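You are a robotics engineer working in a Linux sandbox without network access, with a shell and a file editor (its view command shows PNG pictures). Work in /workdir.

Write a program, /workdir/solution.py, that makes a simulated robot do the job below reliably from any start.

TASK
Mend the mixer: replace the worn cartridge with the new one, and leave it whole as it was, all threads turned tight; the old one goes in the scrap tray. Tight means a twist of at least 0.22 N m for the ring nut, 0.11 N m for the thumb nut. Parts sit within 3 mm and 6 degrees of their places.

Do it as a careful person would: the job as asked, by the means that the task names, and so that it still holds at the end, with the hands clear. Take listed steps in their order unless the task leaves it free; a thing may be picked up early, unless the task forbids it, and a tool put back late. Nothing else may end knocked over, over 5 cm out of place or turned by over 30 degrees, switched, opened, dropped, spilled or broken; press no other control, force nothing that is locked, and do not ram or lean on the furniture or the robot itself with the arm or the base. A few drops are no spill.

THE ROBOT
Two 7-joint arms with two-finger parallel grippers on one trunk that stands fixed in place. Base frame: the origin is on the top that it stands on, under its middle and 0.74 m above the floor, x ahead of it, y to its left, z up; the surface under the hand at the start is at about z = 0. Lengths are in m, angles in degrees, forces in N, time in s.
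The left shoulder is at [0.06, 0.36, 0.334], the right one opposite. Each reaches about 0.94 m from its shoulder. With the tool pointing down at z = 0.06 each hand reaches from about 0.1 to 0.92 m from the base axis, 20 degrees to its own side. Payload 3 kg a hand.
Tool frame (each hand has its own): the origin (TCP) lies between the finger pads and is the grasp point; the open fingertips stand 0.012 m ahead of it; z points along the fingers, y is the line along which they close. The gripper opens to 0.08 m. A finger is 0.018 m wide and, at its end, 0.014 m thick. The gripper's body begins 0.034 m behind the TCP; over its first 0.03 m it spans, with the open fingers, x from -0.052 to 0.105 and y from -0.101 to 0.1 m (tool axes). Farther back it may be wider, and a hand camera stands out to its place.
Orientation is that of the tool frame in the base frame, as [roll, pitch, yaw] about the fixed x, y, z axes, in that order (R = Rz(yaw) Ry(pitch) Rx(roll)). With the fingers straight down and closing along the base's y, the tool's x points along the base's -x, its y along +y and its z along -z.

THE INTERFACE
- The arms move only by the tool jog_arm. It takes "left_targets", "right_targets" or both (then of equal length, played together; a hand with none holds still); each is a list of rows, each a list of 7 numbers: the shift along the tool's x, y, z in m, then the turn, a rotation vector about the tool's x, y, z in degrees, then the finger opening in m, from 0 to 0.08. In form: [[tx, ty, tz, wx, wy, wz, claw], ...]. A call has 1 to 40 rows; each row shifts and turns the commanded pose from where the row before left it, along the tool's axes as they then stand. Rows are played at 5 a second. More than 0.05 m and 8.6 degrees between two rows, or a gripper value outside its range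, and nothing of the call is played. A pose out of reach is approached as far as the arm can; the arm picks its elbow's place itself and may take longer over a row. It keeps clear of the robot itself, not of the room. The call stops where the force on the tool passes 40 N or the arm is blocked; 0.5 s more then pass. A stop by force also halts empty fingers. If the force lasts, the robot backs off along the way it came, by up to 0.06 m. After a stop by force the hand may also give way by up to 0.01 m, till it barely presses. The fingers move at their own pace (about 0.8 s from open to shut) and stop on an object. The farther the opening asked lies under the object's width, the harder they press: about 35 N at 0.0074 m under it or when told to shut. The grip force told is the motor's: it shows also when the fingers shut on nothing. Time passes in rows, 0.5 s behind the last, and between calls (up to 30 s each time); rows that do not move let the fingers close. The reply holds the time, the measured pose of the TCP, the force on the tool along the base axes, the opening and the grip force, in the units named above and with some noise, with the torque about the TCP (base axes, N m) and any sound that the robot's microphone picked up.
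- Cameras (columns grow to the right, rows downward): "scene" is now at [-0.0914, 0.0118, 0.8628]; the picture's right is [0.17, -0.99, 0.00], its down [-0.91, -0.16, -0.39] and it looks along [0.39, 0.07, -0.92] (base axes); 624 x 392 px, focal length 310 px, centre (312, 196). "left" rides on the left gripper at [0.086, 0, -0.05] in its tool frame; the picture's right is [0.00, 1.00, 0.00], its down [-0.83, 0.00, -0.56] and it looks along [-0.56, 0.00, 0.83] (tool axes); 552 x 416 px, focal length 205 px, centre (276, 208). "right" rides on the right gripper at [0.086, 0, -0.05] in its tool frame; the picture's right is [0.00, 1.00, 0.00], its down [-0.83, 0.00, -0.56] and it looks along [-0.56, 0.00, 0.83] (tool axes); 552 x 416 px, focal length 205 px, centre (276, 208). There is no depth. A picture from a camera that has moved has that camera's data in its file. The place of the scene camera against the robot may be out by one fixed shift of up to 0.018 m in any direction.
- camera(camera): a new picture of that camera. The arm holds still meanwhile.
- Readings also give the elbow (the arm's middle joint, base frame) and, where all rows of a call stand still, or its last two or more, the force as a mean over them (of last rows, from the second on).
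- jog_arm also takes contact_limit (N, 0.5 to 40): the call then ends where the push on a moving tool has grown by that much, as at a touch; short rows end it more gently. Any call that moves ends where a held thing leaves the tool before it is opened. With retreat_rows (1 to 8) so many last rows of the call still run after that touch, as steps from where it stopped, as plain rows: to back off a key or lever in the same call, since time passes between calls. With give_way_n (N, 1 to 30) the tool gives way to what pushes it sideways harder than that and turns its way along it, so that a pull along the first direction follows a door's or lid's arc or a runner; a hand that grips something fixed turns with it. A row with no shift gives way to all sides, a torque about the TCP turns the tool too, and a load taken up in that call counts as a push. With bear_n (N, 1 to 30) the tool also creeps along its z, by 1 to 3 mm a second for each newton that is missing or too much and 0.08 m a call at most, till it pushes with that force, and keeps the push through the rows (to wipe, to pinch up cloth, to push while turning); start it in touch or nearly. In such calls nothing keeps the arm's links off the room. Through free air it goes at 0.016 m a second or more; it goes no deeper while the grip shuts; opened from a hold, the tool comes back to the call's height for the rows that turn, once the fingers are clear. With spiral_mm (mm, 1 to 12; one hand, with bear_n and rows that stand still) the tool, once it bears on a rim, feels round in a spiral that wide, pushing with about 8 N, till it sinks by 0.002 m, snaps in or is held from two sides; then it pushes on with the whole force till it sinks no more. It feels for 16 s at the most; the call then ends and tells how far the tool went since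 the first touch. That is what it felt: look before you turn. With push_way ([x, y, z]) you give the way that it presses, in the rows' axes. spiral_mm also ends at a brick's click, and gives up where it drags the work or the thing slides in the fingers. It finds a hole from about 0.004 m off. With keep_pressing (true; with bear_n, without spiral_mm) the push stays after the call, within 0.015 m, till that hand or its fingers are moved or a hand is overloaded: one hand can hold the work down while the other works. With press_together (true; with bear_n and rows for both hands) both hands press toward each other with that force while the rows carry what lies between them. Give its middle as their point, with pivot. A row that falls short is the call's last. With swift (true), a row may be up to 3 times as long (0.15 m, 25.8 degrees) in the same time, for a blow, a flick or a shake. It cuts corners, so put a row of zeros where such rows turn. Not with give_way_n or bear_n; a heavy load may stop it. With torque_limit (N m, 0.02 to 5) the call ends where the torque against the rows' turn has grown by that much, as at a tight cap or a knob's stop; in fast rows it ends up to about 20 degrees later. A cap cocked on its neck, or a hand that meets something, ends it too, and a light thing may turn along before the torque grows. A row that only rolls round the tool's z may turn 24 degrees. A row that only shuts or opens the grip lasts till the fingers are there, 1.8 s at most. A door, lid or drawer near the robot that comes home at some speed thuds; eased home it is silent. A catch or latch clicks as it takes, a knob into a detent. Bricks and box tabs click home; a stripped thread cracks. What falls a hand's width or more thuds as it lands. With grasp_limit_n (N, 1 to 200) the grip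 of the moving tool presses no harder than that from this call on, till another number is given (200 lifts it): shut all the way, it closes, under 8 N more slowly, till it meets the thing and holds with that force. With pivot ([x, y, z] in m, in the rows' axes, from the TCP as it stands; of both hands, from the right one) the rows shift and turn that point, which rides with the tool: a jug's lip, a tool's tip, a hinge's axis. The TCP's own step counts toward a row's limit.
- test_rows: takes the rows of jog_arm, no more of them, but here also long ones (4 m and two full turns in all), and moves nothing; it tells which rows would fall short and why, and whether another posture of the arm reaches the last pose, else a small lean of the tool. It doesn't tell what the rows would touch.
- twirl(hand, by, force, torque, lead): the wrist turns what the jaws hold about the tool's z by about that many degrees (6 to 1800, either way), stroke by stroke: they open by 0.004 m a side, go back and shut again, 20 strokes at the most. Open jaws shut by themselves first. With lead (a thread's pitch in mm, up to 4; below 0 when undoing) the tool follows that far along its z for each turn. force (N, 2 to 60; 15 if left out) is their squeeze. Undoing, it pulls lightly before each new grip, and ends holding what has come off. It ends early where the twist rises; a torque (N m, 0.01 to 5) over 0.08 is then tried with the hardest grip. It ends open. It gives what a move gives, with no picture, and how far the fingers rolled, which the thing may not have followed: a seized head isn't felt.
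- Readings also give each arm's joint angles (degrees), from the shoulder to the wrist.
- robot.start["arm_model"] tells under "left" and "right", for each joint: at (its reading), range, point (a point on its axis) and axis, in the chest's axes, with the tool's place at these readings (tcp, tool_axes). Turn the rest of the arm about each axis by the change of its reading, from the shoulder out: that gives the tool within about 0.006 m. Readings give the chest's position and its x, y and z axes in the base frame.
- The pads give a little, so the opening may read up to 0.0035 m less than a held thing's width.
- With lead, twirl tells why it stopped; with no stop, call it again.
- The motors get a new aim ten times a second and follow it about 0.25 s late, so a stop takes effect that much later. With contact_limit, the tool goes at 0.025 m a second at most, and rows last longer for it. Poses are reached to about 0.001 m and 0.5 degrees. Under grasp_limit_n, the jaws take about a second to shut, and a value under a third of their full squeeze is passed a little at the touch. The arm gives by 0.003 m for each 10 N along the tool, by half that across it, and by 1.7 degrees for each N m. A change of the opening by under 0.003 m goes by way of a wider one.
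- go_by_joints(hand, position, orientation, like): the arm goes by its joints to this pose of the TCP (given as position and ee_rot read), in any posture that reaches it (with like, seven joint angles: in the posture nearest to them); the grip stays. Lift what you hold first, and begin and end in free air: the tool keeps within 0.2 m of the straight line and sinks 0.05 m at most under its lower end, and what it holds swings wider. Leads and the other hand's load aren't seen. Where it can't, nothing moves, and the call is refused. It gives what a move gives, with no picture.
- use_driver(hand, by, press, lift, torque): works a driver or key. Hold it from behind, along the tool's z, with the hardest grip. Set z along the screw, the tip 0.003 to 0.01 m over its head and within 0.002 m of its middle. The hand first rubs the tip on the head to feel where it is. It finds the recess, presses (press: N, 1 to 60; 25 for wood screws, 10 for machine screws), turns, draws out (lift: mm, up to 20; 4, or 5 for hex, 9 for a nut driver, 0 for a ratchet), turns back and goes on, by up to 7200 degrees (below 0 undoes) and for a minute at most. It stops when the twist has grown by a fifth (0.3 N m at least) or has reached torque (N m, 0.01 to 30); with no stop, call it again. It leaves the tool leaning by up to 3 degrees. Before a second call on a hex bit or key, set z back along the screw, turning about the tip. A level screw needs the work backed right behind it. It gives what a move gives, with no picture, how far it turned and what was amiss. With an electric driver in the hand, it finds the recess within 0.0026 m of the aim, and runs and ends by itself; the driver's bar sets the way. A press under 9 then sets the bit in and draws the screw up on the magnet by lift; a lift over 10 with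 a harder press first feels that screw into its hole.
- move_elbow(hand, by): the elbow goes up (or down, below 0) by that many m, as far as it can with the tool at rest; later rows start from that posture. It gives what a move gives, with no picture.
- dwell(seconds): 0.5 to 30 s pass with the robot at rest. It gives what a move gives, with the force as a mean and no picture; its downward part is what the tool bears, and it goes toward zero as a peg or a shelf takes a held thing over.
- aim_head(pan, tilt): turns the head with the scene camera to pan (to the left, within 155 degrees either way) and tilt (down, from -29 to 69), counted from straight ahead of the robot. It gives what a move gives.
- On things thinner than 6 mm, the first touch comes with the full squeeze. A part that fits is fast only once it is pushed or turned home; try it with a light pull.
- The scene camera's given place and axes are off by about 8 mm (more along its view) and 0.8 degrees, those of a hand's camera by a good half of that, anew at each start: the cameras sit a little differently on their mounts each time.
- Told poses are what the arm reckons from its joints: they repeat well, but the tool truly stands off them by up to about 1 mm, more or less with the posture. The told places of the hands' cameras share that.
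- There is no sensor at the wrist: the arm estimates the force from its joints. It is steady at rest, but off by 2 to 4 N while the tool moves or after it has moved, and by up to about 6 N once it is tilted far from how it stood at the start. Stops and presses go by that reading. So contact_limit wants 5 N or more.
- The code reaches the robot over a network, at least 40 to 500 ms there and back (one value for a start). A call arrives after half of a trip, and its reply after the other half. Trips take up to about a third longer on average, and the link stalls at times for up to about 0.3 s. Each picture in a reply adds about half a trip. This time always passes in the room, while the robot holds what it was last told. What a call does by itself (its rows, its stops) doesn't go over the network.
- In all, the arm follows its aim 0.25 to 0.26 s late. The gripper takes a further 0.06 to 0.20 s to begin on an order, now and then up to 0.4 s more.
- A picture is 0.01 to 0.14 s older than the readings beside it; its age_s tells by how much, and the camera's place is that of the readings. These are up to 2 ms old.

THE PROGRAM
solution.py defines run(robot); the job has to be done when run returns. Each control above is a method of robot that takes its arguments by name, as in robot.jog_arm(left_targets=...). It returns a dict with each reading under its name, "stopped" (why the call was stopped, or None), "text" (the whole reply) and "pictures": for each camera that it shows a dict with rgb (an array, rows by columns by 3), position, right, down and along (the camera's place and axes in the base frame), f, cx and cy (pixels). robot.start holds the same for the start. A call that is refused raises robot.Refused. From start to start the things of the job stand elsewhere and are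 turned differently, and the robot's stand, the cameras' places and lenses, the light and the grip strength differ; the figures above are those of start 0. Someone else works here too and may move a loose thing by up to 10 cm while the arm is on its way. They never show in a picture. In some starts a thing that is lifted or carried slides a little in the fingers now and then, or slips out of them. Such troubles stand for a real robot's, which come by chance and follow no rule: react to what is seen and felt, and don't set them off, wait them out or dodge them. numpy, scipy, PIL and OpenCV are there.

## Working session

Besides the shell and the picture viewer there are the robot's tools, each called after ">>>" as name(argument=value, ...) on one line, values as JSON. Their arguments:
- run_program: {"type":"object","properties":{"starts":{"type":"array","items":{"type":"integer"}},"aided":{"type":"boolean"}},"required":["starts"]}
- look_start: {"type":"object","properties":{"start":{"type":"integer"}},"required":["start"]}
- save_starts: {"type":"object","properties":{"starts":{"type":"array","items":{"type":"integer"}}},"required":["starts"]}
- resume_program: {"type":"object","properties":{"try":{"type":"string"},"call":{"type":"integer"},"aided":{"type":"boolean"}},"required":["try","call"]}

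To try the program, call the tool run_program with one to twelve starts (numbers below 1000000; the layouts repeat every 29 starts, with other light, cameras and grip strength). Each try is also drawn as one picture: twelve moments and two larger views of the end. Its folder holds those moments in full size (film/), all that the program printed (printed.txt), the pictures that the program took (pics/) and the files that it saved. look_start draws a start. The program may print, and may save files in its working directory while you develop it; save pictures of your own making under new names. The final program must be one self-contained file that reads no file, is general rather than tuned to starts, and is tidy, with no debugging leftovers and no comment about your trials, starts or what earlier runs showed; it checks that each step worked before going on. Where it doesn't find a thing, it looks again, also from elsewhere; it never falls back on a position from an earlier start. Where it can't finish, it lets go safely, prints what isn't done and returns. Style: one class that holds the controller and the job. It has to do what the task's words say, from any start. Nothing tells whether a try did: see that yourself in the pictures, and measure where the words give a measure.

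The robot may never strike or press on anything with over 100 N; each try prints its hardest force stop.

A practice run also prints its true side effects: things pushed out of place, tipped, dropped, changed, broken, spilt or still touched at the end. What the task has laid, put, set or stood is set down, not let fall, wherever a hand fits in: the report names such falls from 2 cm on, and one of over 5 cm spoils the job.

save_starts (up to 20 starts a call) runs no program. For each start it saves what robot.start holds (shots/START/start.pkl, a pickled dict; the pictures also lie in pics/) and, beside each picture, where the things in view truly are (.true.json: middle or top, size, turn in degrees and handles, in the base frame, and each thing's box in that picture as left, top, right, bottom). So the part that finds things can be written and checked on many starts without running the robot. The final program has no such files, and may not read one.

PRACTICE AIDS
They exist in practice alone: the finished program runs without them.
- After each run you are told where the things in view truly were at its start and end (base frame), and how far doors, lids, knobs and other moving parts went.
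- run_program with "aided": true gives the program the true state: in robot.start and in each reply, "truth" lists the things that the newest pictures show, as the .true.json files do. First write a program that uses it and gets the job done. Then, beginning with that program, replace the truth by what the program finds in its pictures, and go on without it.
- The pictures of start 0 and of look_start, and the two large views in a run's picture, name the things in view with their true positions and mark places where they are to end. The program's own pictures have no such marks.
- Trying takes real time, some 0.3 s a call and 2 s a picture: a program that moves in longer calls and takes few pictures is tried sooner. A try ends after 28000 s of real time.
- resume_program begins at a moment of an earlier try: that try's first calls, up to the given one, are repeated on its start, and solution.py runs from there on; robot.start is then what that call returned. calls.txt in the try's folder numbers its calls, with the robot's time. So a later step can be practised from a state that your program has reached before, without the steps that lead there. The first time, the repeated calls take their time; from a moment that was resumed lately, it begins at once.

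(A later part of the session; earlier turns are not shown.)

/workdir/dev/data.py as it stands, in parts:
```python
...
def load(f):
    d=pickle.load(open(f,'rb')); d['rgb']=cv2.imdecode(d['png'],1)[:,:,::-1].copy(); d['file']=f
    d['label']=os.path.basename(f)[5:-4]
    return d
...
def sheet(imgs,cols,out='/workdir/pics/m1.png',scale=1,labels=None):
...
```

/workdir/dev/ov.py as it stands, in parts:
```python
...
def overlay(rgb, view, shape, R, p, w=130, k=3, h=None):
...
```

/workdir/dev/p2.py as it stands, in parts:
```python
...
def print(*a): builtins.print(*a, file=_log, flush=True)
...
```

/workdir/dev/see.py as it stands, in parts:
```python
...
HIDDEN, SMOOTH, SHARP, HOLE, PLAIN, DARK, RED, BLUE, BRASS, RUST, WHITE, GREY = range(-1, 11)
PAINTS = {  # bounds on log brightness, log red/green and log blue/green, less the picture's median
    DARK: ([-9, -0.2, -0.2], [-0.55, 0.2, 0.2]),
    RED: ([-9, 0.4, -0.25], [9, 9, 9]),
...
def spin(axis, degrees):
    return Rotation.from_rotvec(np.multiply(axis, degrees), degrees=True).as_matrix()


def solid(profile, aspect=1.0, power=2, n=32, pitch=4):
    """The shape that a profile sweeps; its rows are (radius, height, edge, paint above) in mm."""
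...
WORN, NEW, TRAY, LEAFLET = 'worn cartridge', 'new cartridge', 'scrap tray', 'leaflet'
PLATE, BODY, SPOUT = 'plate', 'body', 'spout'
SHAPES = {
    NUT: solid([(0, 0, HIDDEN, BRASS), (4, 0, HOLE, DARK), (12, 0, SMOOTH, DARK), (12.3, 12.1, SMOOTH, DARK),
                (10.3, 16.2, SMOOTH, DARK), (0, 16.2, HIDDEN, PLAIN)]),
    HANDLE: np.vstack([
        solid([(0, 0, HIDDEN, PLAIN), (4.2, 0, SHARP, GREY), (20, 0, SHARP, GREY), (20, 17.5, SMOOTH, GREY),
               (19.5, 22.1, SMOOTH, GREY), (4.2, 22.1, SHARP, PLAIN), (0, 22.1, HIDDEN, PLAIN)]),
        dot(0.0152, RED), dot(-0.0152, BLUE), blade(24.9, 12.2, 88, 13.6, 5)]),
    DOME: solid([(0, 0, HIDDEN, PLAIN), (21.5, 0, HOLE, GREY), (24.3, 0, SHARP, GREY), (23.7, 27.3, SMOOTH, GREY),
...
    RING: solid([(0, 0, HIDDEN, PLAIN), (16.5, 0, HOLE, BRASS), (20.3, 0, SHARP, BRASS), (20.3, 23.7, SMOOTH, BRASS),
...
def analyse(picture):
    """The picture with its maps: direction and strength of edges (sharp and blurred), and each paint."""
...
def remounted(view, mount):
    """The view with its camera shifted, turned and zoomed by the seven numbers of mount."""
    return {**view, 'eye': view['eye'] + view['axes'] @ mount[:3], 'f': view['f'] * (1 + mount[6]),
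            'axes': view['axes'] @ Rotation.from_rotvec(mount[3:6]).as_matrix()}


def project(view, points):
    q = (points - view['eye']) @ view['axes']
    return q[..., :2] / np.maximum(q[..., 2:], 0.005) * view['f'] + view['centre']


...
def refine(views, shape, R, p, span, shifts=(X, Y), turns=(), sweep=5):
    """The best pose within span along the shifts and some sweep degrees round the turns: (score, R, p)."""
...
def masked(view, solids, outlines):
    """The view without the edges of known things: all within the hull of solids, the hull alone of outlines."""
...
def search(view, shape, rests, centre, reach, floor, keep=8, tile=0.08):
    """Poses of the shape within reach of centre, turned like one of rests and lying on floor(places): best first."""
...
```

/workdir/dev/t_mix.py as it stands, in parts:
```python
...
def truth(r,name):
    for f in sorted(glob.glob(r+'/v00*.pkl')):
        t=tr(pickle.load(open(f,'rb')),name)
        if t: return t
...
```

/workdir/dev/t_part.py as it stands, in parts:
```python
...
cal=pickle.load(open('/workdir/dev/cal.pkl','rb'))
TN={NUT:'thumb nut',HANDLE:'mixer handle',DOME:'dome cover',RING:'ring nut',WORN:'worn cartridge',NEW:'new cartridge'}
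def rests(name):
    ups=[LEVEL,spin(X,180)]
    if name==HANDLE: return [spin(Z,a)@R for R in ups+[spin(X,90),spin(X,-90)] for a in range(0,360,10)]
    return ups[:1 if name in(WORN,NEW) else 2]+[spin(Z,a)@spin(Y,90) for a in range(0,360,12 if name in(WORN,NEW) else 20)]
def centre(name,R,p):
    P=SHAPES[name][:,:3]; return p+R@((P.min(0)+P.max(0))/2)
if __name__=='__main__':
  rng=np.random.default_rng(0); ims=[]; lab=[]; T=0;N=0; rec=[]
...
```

View /workdir/pics/m1.png

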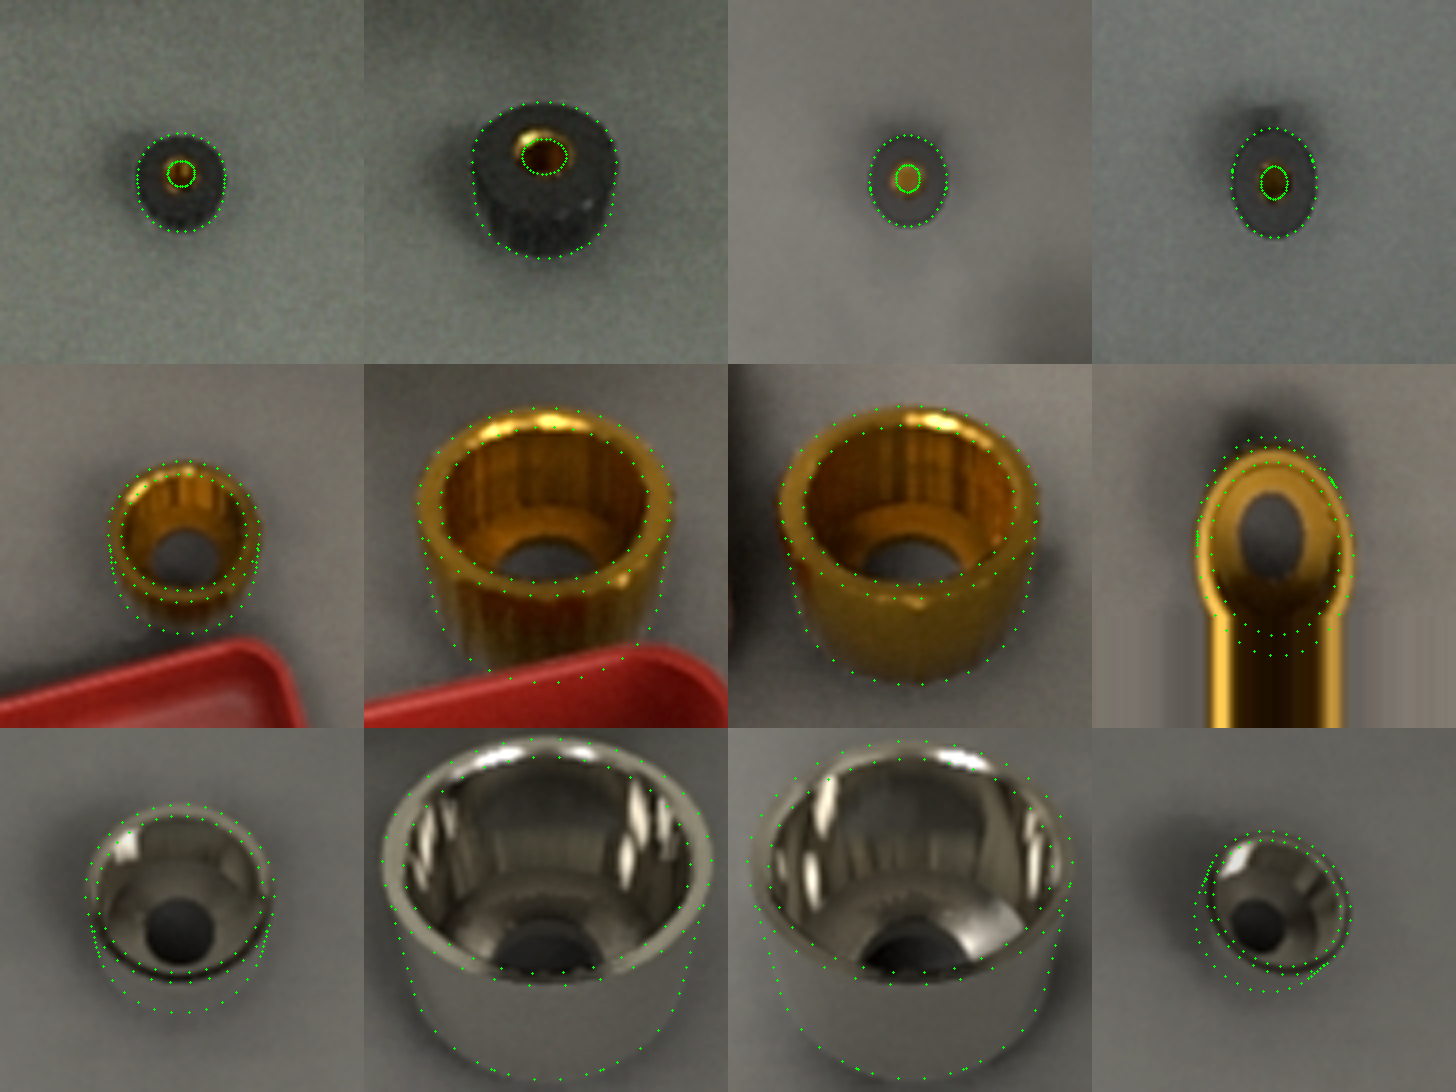

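```bash
cd /workdir/dev; python3 - <<'E'
s=open('see.py').read()
s=s.replace("DOME: solid([(0, 0, HIDDEN, PLAIN), (21.5, 0, HOLE, GREY), (24.3, 0, SHARP, GREY)","DOME: solid([(0, 1.2, HIDDEN, PLAIN), (21.2, 1.2, HOLE, GREY), (24.2, 0, SHARP, GREY)")
s=s.replace("RING: solid([(0, 0, HIDDEN, PLAIN), (16.5, 0, HOLE, BRASS), (20.3, 0, SHARP, BRASS)","RING: solid([(0, 1.2, HIDDEN, PLAIN), (16.4, 1.2, HOLE, BRASS), (20.2, 0, SHARP, BRASS)")
s=s.replace("(4, 0, HOLE, DARK)","(3.8, 0, HOLE, DARK)").replace("[-0.55, 0.2, 0.2]","[-0.3, 0.12, 0.15]").replace("DARK: ([-9, -0.2, -0.2]","DARK: ([-9, -0.15, -0.15]")
open('see.py','w').write(s)
s=open('t_part.py').read()
s=s[:s.index("if __name__")]+'''
def box(x,y,z): return np.array(list(itertools.product(x,y,z)))
def known(d,x,name):
    Rm=spin(Z,np.degrees(x[9])); pm=np.r_[x[7:9],0]; P=lambda n,R,p: SHAPES[n][:,:3]@R.T+p
    so=[P(BODY,Rm,pm),P(SPOUT,Rm,pm)]; ou=[P(PLATE,Rm,pm)]
    for n,k in TN.items():
        t=tr(d,k)
        if t and n!=name:
            c=np.array(t['centre']); so.append(c+np.array([[np.cos(a)*t['size'][0]/2,np.sin(a)*t['size'][1]/2,z*t['size'][2]/2] for a in np.arange(0,6.3,.4) for z in(-1,1)])@spin(Z,t['yaw']).T)
    t=tr(d,'leaflet') or truth(os.path.dirname(d['file']),'leaflet')
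    L=P(LEAFLET,spin(Z,t['yaw']+90),np.r_[t['centre'][:2],0]); so.append(np.vstack([L,L*[1,1,0]]))
    t=tr(d,'scrap')
    if t: ou.append(P(TRAY,spin(Z,t['yaw']),np.r_[t['top'][:2],0]))
    p=np.array(d['read']['right_position']); R=Rotation.from_euler('xyz',d['read']['right_ee_rot'],degrees=True).as_matrix(); g=d['read']['right_finger_gap']/2
    for s in(-1,1): so.append(np.vstack([box([-.01,.01],[s*g,s*(g+.015)],[.012,-.01]),box([-.011,.011],[s*(g+.01),s*(g+.035)],[-.04])])@R.T+p)
    return so,ou
if __name__=='__main__':
  rng=np.random.default_rng(0); ims=[]; lab=[]; T=0;N=0; rec=[]
  for r in [r for r in cal if '028' in r]:
    x=cal[r]; Rm=spin(Z,np.degrees(x[9]))
    def floor(p):
        q=np.abs((p[:,:2]-x[7:9])@Rm[:2,:2]); return 0.012*((q[:,0]<0.055)&(q[:,1]<0.07))
    near={}
    for f in sorted(glob.glob(r+'/v*_lost*.pkl')):
        d=load(f); v=remounted(analyse(d),x[:7])
        for name in TN:
            t=tr(d,TN[name])
            if t is None or TN[name].replace(' ','') not in d['label']: continue
            c=np.array(t['centre']); uv=project(v,c)
            if (np.abs(uv/v['centre']-1)>0.95).any() or np.linalg.norm(c-v['eye'])>0.42: continue
            v=masked(v,*known(d,x,name)); isnear='near' in d['label']
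            t0=time.time(); hits=search(v,SHAPES[name],rests(name),c+rng.uniform(-.1,.1,3)*(.1 if isnear else 1),0.03 if isnear else 0.16,floor,keep=12); T+=time.time()-t0; N+=1
            kind=d['label'].split('_')[0]
            if isnear:
                near.setdefault(name,[]).append((v,hits))
                if len(near[name])<2: continue
                vs=[q[0] for q in near[name]]
                hits=sorted([refine(vs,SHAPES[name],R,p,0.004,(X,Y,Z),(X,Y,Z),6) for q in near[name] for s,R,p in q[1][:4]],key=lambda h:-h[0])
                print('   joint',r[-8:],name,t['tilt'],'%.2f'%hits[0][0],((centre(name,*hits[0][1:])-c)*1000).round(1),np.degrees(np.arccos(hits[0][1][2,2])).round(1))
            def good(h): return np.linalg.norm(centre(name,*h[1:])-c)<0.008 and abs(np.degrees(np.arccos(np.clip(h[1][2,2],-1,1)))-t['tilt'])<30
            g=[h for h in hits if good(h)]; b=[h for h in hits if not good(h) and (isnear or np.linalg.norm(centre(name,*h[1:])-c)>0.025)]
            if not isnear: g=[h for h in hits if np.linalg.norm(centre(name,*h[1:])-c)<0.025]
            sg=g[0][0] if g else 0; sb=b[0][0] if b else 0
            db=np.linalg.norm(centre(name,*b[0][1:])-c) if b else 0
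            rec.append((name,kind,sg,sb,db))
            if sg<sb+0.07:
                print(r[-8:],d['label'],'tilt',t['tilt'],'dist %.2f'%np.linalg.norm(c-v['eye']),'good %.2f bad %.2f at %.3f'%(sg,sb,db))
                if b: ims.append(overlay(d['rgb'],v,SHAPES[name],*b[0][1:],100,2)); lab.append(f"{r[-2:]} {d['label'][4:14]} {t['tilt']}")
  print('time',T/N)
  for name in TN:
    for k in ('lost','lostb','lostfar','lostnear'):
        a=np.array([q[2:] for q in rec if q[:2]==(name,k)])
        if len(a): print(name,k,'good',a[:,0].round(2),'bad',a[:,1].round(2))
  sheet(ims,8,labels=lab)
'''
open('t_part.py','w').write(s)
E
time python3 t_part.py
```

```text
   joint 8_start0 thumb nut 0 0.81 [ 0.1  0.1 -1.2] 1.3
8_start0 lost_mixerhandle tilt 178 dist 0.31 good 0.30 bad 0.37 at 0.135
8_start0 lostb_mixerhandle tilt 178 dist 0.37 good 0.00 bad 0.35 at 0.132
8_start0 lost_domecover tilt 0 dist 0.31 good 0.49 bad 0.49 at 0.081
   joint 8_start0 dome cover 0 0.54 [-0.5 -0.7 -0.7] 1.0
   joint _start10 thumb nut 90 0.63 [ 1.5 -0.5 -1.5] 91.4
_start10 lost_mixerhandle tilt 90 dist 0.35 good 0.29 bad 0.31 at 0.328
_start10 lost_domecover tilt 90 dist 0.31 good 0.33 bad 0.46 at 0.217
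   joint _start10 ring nut 180 0.46 [ 0.9  0.1 -0.1] 179.2
   joint _start10 worn cartridge 90 0.20 [ 9.5 -0.2 -0. ] 89.5
_start10 lostnear_worncartridge tilt 90 dist 0.14 good 0.00 bad 0.20 at 0.009
_start12 lost_domecover tilt 180 dist 0.31 good 0.39 bad 0.33 at 0.163
   joint _start12 dome cover 180 0.50 [-1.5 -0.7 -0. ] 179.5
   joint _start12 worn cartridge 0 0.48 [-1.2 -1.  -1. ] 0.0
   joint 8_start2 thumb nut 0 0.81 [-0.5 -0.2 -1.1] 1.5
   joint 8_start2 handle 178 0.45 [-0.6  0.4 -0.9] 178.9
   joint 8_start2 ring nut 0 0.57 [-1.2 -0.3 -0.4] 1.4
   joint 8_start2 worn cartridge 90 0.48 [-1.2 -0.2 -0.4] 89.9
8_start4 lost_mixerhandle tilt 0 dist 0.30 good 0.36 bad 0.33 at 0.234
   joint 8_start4 handle 0 0.51 [0.1 0.1 0.1] 0.7
8_start4 lost_domecover tilt 90 dist 0.38 good 0.43 bad 0.49 at 0.196
8_start4 lostfar_domecover tilt 90 dist 0.22 good 0.35 bad 0.43 at 0.162
   joint 8_start6 thumb nut 0 0.75 [-0.7  0.  -1.1] 1.8
8_start6 lost_domecover tilt 180 dist 0.30 good 0.40 bad 0.44 at 0.177
   joint 8_start6 ring nut 0 0.52 [-0.9 -0.3  0. ] 1.3
   joint 8_start6 worn cartridge 0 0.44 [-0.3 -0.1 -0.9] 0.0
   joint 8_start7 handle 0 0.37 [-1.4  0.3 -2.8] 177.0
8_start7 lostnear_mixerhandle tilt 0 dist 0.14 good 0.00 bad 0.37 at 0.003
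8_start7 lost_domecover tilt 180 dist 0.36 good 0.38 bad 0.43 at 0.156
   joint 8_start7 ring nut 0 0.51 [ 0.2 -0.7  0.4] 1.2
time 0.8516105496057189
thumb nut lost good [0.82 0.75 0.56 0.82 0.6  0.79 0.59 0.82] bad [0.   0.   0.37 0.   0.   0.   0.   0.  ]
thumb nut lostfar good [0.8  0.77 0.8  0.8  0.56 0.8 ] bad [0. 0. 0. 0. 0. 0.]
thumb nut lostnear good [0.81 0.63 0.81 0.75] bad [0.6  0.   0.48 0.51]
handle lost good [0.3  0.29 0.36 0.53 0.52] bad [0.37 0.31 0.33 0.2  0.3 ]
handle lostb good [0.   0.52] bad [0.35 0.  ]
handle lostfar good [0.43 0.41 0.54] bad [0.33 0.26 0.34]
handle lostnear good [0.45 0.51 0.  ] bad [0.29 0.36 0.37]
dome cover lost good [0.49 0.33 0.39 0.43 0.4  0.38] bad [0.49 0.46 0.33 0.49 0.44 0.43]
dome cover lostb good [0.47 0.4  0.54] bad [0.37 0.29 0.26]
dome cover lostfar good [0.48 0.34 0.52 0.35] bad [0.39 0.25 0.28 0.43]
dome cover lostnear good [0.54 0.5 ] bad [0.34 0.36]
ring nut lost good [0.31 0.4  0.23 0.48 0.5  0.44] bad [0. 0. 0. 0. 0. 0.]
ring nut lostb good [0.25] bad [0.]
ring nut lostfar good [0.32 0.52 0.49 0.45] bad [0. 0. 0. 0.]
ring nut lostnear good [0.46 0.57 0.52 0.51] bad [0.35 0.26 0.24 0.25]
worn cartridge lost good [0.36 0.38 0.42 0.39 0.35 0.36] bad [0.08 0.14 0.1  0.15 0.07 0.19]
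worn cartridge lostb good [0.29] bad [0.06]
worn cartridge lostfar good [0.4  0.41 0.44 0.43 0.42 0.4 ] bad [0.08 0.18 0.09 0.17 0.08 0.18]
worn cartridge lostnear good [0.   0.48 0.48 0.44] bad [0.2  0.13 0.16 0.12]
real	2m3.467s
user	2m3.301s
sys	0m1.183s
```

View /workdir/pics/m1.png

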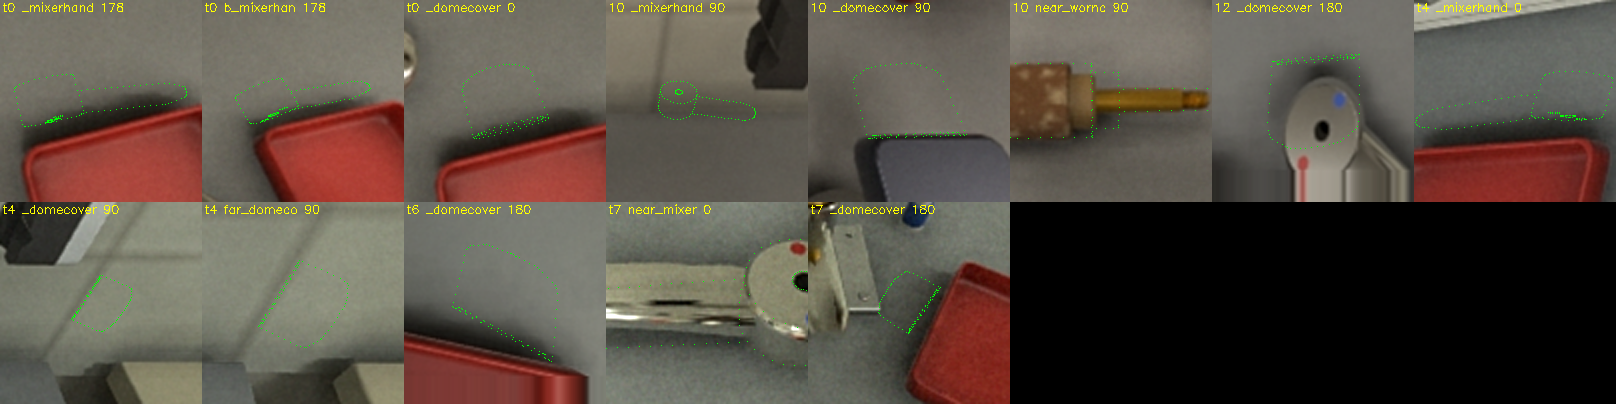

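```bash
cd /workdir; ls; ls dev; wc -l dev/*.py; cat dev/see.py
```

```text
dev
mm.py
mont.py
ortho.py
pics
runs
shots
solution.py
start0
tab.py
b2.py
base.py
cal.pkl
cal0.py
data.py
g1.py
geo.py
geo2.py
geo3.py
ov.py
p1.py
p2.py
ref.pkl
see.py
t_cal.py
t_mix.py
t_part.py
v1.py
vis.py
    77 dev/b2.py
    84 dev/base.py
    53 dev/cal0.py
    26 dev/data.py
    74 dev/g1.py
    50 dev/geo.py
    61 dev/geo2.py
    43 dev/geo3.py
    11 dev/ov.py
   297 dev/p1.py
   322 dev/p2.py
   217 dev/see.py
    31 dev/t_cal.py
    23 dev/t_mix.py
    63 dev/t_part.py
   305 dev/v1.py
    76 dev/vis.py
  1813 total
import itertools

import cv2
import numpy as np
from scipy.optimize import least_squares
from scipy.spatial.transform import Rotation

X, Y, Z = LEVEL = np.eye(3)

# A shape is an array of small pieces: point, tangent, the normals of the faces on both sides, kind.
# A piece is an edge (SMOOTH shows only against the background, SHARP always) or a patch of paint.
HIDDEN, SMOOTH, SHARP, HOLE, PLAIN, DARK, RED, BLUE, BRASS, RUST, WHITE, GREY = range(-1, 11)
PAINTS = {  # bounds on log brightness, log red/green and log blue/green, less the picture's median
    DARK: ([-9, -0.15, -0.15], [-0.3, 0.12, 0.15]),
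    RED: ([-9, 0.4, -0.25], [9, 9, 9]),
    BLUE: ([-9, -9, 0.12], [9, -0.02, 9]),
    BRASS: ([-9, 0.05, -9], [9, 9, -0.38]),
    RUST: ([-9, 0.07, -0.45], [9, 0.6, -0.1]),
    WHITE: ([0.1, -0.15, -0.2], [9, 0.15, 0.15]),
    GREY: ([-0.75, -0.15, -0.25], [9, 0.15, 0.12]),
}


def spin(axis, degrees):
    return Rotation.from_rotvec(np.multiply(axis, degrees), degrees=True).as_matrix()


def solid(profile, aspect=1.0, power=2, n=32, pitch=4):
    """The shape that a profile sweeps; its rows are (radius, height, edge, paint above) in mm."""
    rows = [profile[0]]
    for a, b in zip(profile, profile[1:]):
        k = int(np.hypot(b[0] - a[0], b[1] - a[1]) / pitch) + 1
        rows += [(*q, HIDDEN, a[3]) for q in np.linspace(a[:2], b[:2], k + 1)[1:-1]] + [b]
    r, z, edge, paint = np.array(rows, float).T
    t = np.arange(n) * 2 * np.pi / n
    outline = np.c_[np.cos(t), np.sin(t)]
    outline *= [1, aspect] / np.linalg.norm(outline, power, axis=1)[:, None]
    v = np.dstack([r[:, None, None] * outline, np.tile(z[:, None], n)]) / 1000
    w = np.roll(v, -1, 1)
    face = np.cross(w[1:] - v[:-1], v[1:] - w[:-1])
    groups = [((v + w)[1:-1] / 2, (w - v)[1:-1], face[:-1], face[1:], edge[1:-1]),
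              ((v[1:] + v[:-1]) / 2, v[1:] - v[:-1], face, np.roll(face, 1, 1),
               np.where(np.diff(z) > 0, SMOOTH, HIDDEN)),
              (((v + w)[1:] + (v + w)[:-1]) / 4, 0 * face, face, face, paint[:-1])]
    return np.vstack([np.dstack([*g[:4], np.tile(g[4][:, None], n)])[g[4] != HIDDEN].reshape(-1, 13) for g in groups])


def moved(shape, R=LEVEL, p=(0, 0, 0)):
    out = np.c_[(shape[:, :12].reshape(-1, 3) @ R.T).reshape(-1, 12), shape[:, 12]]
    out[:, :3] += p
    return out


def cartridge(body, plastic):
    return solid([(0, 0, HIDDEN, plastic), (12.3, 0, SHARP, plastic), (12.3, 5.4, SHARP, body), (12.3, 32.1, SHARP, body),
                  (9.3, 32.1, HIDDEN, plastic), (9.3, 40.8, SHARP, PLAIN), (3.7, 40.8, HIDDEN, BRASS),
                  (3.7, 68.6, SMOOTH, BRASS), (2.8, 78.6, SMOOTH, PLAIN), (0, 78.6, HIDDEN, PLAIN)], n=24)


def blade(width, thickness, length, height, slope):
    """The lever or the spout: a flat bar that rises along -x."""
    r = thickness / 2
    bar = solid([(r, 19, HIDDEN, GREY), (0.93 * r, 0.88 * length, SMOOTH, GREY), (0.55 * r, length, SMOOTH, PLAIN),
                 (0, length, HIDDEN, PLAIN)], width / thickness, 3, n=24)
    return moved(bar, spin(Y, slope - 90), height / 1000 * Z)


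def dot(y, paint):
    return moved(solid([(4, 22.1, HIDDEN, PLAIN), (2.9, 22.1, HOLE, paint), (0, 22.1, HIDDEN, PLAIN)], n=12), p=y * Y)


NUT, HANDLE, DOME, RING = 'thumb nut', 'handle', 'dome cover', 'ring nut'
WORN, NEW, TRAY, LEAFLET = 'worn cartridge', 'new cartridge', 'scrap tray', 'leaflet'
PLATE, BODY, SPOUT = 'plate', 'body', 'spout'
SHAPES = {
    NUT: solid([(0, 0, HIDDEN, BRASS), (3.8, 0, HOLE, DARK), (12, 0, SMOOTH, DARK), (12.3, 12.1, SMOOTH, DARK),
                (10.3, 16.2, SMOOTH, DARK), (0, 16.2, HIDDEN, PLAIN)]),
    HANDLE: np.vstack([
        solid([(0, 0, HIDDEN, PLAIN), (4.2, 0, SHARP, GREY), (20, 0, SHARP, GREY), (20, 17.5, SMOOTH, GREY),
               (19.5, 22.1, SMOOTH, GREY), (4.2, 22.1, SHARP, PLAIN), (0, 22.1, HIDDEN, PLAIN)]),
        dot(0.0152, RED), dot(-0.0152, BLUE), blade(24.9, 12.2, 88, 13.6, 5)]),
    DOME: solid([(0, 1.2, HIDDEN, PLAIN), (21.2, 1.2, HOLE, GREY), (24.2, 0, SHARP, GREY), (23.7, 27.3, SMOOTH, GREY),
                 (22.1, 31, SMOOTH, GREY), (14.8, 34.7, SMOOTH, GREY), (10.6, 35.2, HOLE, PLAIN), (0, 35.2, HIDDEN, PLAIN)]),
    RING: solid([(0, 1.2, HIDDEN, PLAIN), (16.4, 1.2, HOLE, BRASS), (20.2, 0, SHARP, BRASS), (20.3, 23.7, SMOOTH, BRASS),
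                 (19.9, 24.2, SHARP, BRASS), (9.5, 24.2, HOLE, PLAIN), (0, 24.2, HIDDEN, PLAIN)]),
    WORN: cartridge(RUST, RUST),
    NEW: cartridge(BLUE, PLAIN),
    PLATE: solid([(0, 0, HIDDEN, PLAIN), (54.6, 0, SMOOTH, PLAIN), (54.6, 12.3, SHARP, PLAIN), (0, 12.3, HIDDEN, PLAIN)],
                 1.28, 60, n=96),
    BODY: solid([(27, 12, HIDDEN, PLAIN), (23, 22, HIDDEN, PLAIN), (23, 105, HIDDEN, PLAIN), (16, 105, HIDDEN, PLAIN),
                 (16, 117, HIDDEN, PLAIN), (0, 117, HIDDEN, PLAIN)]),
    SPOUT: blade(32, 12, 123, 70.3, 8),
    TRAY: solid([(0, 0, HIDDEN, PLAIN), (61, 0, SMOOTH, RED), (64.3, 28.5, SMOOTH, RED), (60, 28.5, HIDDEN, RED),
                 (58, 4, HIDDEN, RED), (0, 4, HIDDEN, PLAIN)], 1.155, 16, n=64, pitch=12),
    LEAFLET: moved(solid([(0, 0, HIDDEN, PLAIN), (151, 0, SMOOTH, PLAIN), (151, 1, SHARP, WHITE), (0, 1, HIDDEN, PLAIN)],
                         1.39, 60, n=128, pitch=20), spin(Y, -62.3), [-0.0225, 0, 0.136]),
}


def analyse(picture):
    """The picture with its maps: direction and strength of edges (sharp and blurred), and each paint."""
    rgb = picture['rgb'].astype(np.float32)
    root = cv2.GaussianBlur(2 * np.sqrt(rgb / np.median(rgb) + 0.02), (0, 0), 0.8)
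    gx, gy = (cv2.Sobel(root, -1, *d, scale=1 / 8) for d in ((1, 0), (0, 1)))
    xx, yy, xy = (gx * gx).mean(2), (gy * gy).mean(2), (gx * gy).mean(2)
    edges = np.dstack([xx - yy, 2 * xy]) / (cv2.dilate(xx + yy, np.ones((3, 3))) + 0.02 ** 2)[..., None]
    log = np.log(cv2.GaussianBlur(rgb, (0, 0), 0.7) + 10)
    colour = np.dstack([log.mean(2), log[..., 0] - log[..., 1], log[..., 2] - log[..., 1]])
    colour -= np.median(colour[::4, ::4], (0, 1))
    paints = {paint: np.clip(np.minimum(colour - low, high - colour).min(2) / 0.1 + 0.5, 0, 1).astype(np.float32)
              for paint, (low, high) in PAINTS.items()}
    return {'edges': edges, 'blurred': cv2.GaussianBlur(edges, (0, 0), 1.5), 'paints': paints,
            'eye': np.array(picture['position']), 'axes': np.array([picture[k] for k in ('right', 'down', 'along')]).T,
            'f': picture['f'], 'centre': np.array([picture['cx'], picture['cy']])}


def remounted(view, mount):
    """The view with its camera shifted, turned and zoomed by the seven numbers of mount."""
    return {**view, 'eye': view['eye'] + view['axes'] @ mount[:3], 'f': view['f'] * (1 + mount[6]),
            'axes': view['axes'] @ Rotation.from_rotvec(mount[3:6]).as_matrix()}


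def project(view, points):
    q = (points - view['eye']) @ view['axes']
    return q[..., :2] / np.maximum(q[..., 2:], 0.005) * view['f'] + view['centre']


def sample(image, pixels):
    return cv2.remap(image, pixels.astype(np.float32), None, cv2.INTER_LINEAR)


def facing(view, shape, R, p):
    """The edges and the patches of a shape that show from the camera, turned by R."""
    ray = (view['eye'] - p) @ R - shape[:, :3]
    a, b = (np.einsum('ij,ij->i', shape[:, i:i + 3], ray) > 0 for i in (6, 9))
    kind = shape[:, 12]
    return moved(shape[(a != b) | a & (kind > SMOOTH) & (kind < PLAIN)], R), moved(shape[a & (kind > PLAIN)], R)


def edge_fit(view, edges, places, layer='edges'):
    """How well the picture's edges run along the shape's, for each place."""
    middles = places.mean(0) + edges[:, :3]
    t = project(view, middles + edges[:, 3:6] / 2) - project(view, middles - edges[:, 3:6] / 2)
    length = np.linalg.norm(t, axis=1) + 1e-9
    m = sample(view[layer], project(view, places[:, None] + edges[:, :3]))
    along = (m[..., 0] * (t[:, 1] ** 2 - t[:, 0] ** 2) - m[..., 1] * 2 * t[:, 0] * t[:, 1]) / length ** 2
    weight = length * np.where(edges[:, 12] == HOLE, 2, 1)
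    return np.maximum(along, -0.1) @ weight / weight.sum()


def paint_fit(view, patches, places):
    """The share of the shape's patches that show their paint, for each place."""
    patches = patches[::len(patches) // 40 + 1 | 1]
    pixels = project(view, places[:, None] + patches[:, :3])
    hits = [sample(view['paints'][paint], pixels[:, patches[:, 12] == paint]) for paint in np.unique(patches[:, 12])]
    return np.hstack(hits).mean(1) if hits else np.ones(len(places))


def refine(views, shape, R, p, span, shifts=(X, Y), turns=(), sweep=5):
    """The best pose within span along the shifts and some sweep degrees round the turns: (score, R, p)."""
    middle = shape[:, :3].mean(0)
    pixel = min(np.linalg.norm(p + R @ middle - view['eye']) / view['f'] for view in views)
    count = int(np.clip(span / pixel, 3, 30))
    for _ in range(7):
        steps = np.linspace(-span, span, 2 * count + 1)
        grid = np.array(list(itertools.product(steps, repeat=len(shifts)))) @ np.array(shifts)
        turned = [R] + [spin(axis, angle) @ R for axis in turns for angle in (-sweep, sweep)]
        poses = [(T, p + (R - T) @ middle) for T in turned]
        fits = [sum(edge_fit(view, facing(view, shape, T, q)[0], q + grid) for view in views) for T, q in poses]
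        best = int(np.argmax([fit.max() for fit in fits]))
        R, p = poses[best][0], poses[best][1] + grid[fits[best].argmax()]
        span, count, sweep = 0.6 * min(span, 3.3 * pixel), 2, 0.6 * sweep
    paint = np.mean([paint_fit(view, facing(view, shape, R, p)[1], p[None]) for view in views])
    return fits[best].max() / len(views) * paint, R, p


def masked(view, solids, outlines):
    """The view without the edges of known things: all within the hull of solids, the hull alone of outlines."""
    keep = np.ones(view['edges'].shape[:2], np.uint8)
    for number, points in enumerate(solids + outlines):
        points = points[(points - view['eye']) @ view['axes'][:, 2] > 0.02]
        if len(points):
            hull = cv2.convexHull(project(view, points).round().astype(np.int32))
            cv2.polylines(keep, [hull], True, 0, 5)
            if number < len(solids):
                cv2.fillConvexPoly(keep, hull, 0)
    edges = view['edges'] * keep[..., None]
    return {**view, 'edges': edges, 'blurred': cv2.GaussianBlur(edges, (0, 0), 1.5)}


def search(view, shape, rests, centre, reach, floor, keep=8, tile=0.08):
    """Poses of the shape within reach of centre, turned like one of rests and lying on floor(places): best first."""
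    found = []
    size = np.ptp(shape[:, :3], axis=0).max()
    count = int(np.ceil(2 * reach / tile))
    half = reach / count
    lifts = [-(shape[:, :3] @ R[2]).min() for R in rests]
    for shift in itertools.product(np.linspace(half - reach, reach - half, count), repeat=2):
        middle = np.r_[centre[:2] + shift, 0]
        middle[2] = floor(middle[None])[0]
        if np.abs(project(view, middle) / view['centre'] - 1).max() > 1.25:
            continue
        step = 2.5 * np.linalg.norm(middle - view['eye']) / view['f']
        steps = np.linspace(-half, half, int(2 * half / step) + 2)
        grid = middle + np.array(list(itertools.product(steps, steps, [0])))
        grid[:, 2] = floor(grid)
        for R, lift in zip(rests, lifts):
            edges, patches = facing(view, shape, R, middle)
            places = grid + lift * Z
            paint = paint_fit(view, patches, places)
            if paint.max() > 0.3:
                places = places[paint > 0.3]
                fit = edge_fit(view, edges[::len(edges) // 100 + 1], places, 'blurred') * paint[paint > 0.3]
                found.append((fit.max(), R, places[fit.argmax()], step))
    found.sort(key=lambda hit: -hit[0])
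    hits = [refine([view], shape, R, p, step, turns=[Z] * (len(rests) > 2)) for _, R, p, step in found[:keep]]
    return sorted(hits, key=lambda hit: -hit[0])
```

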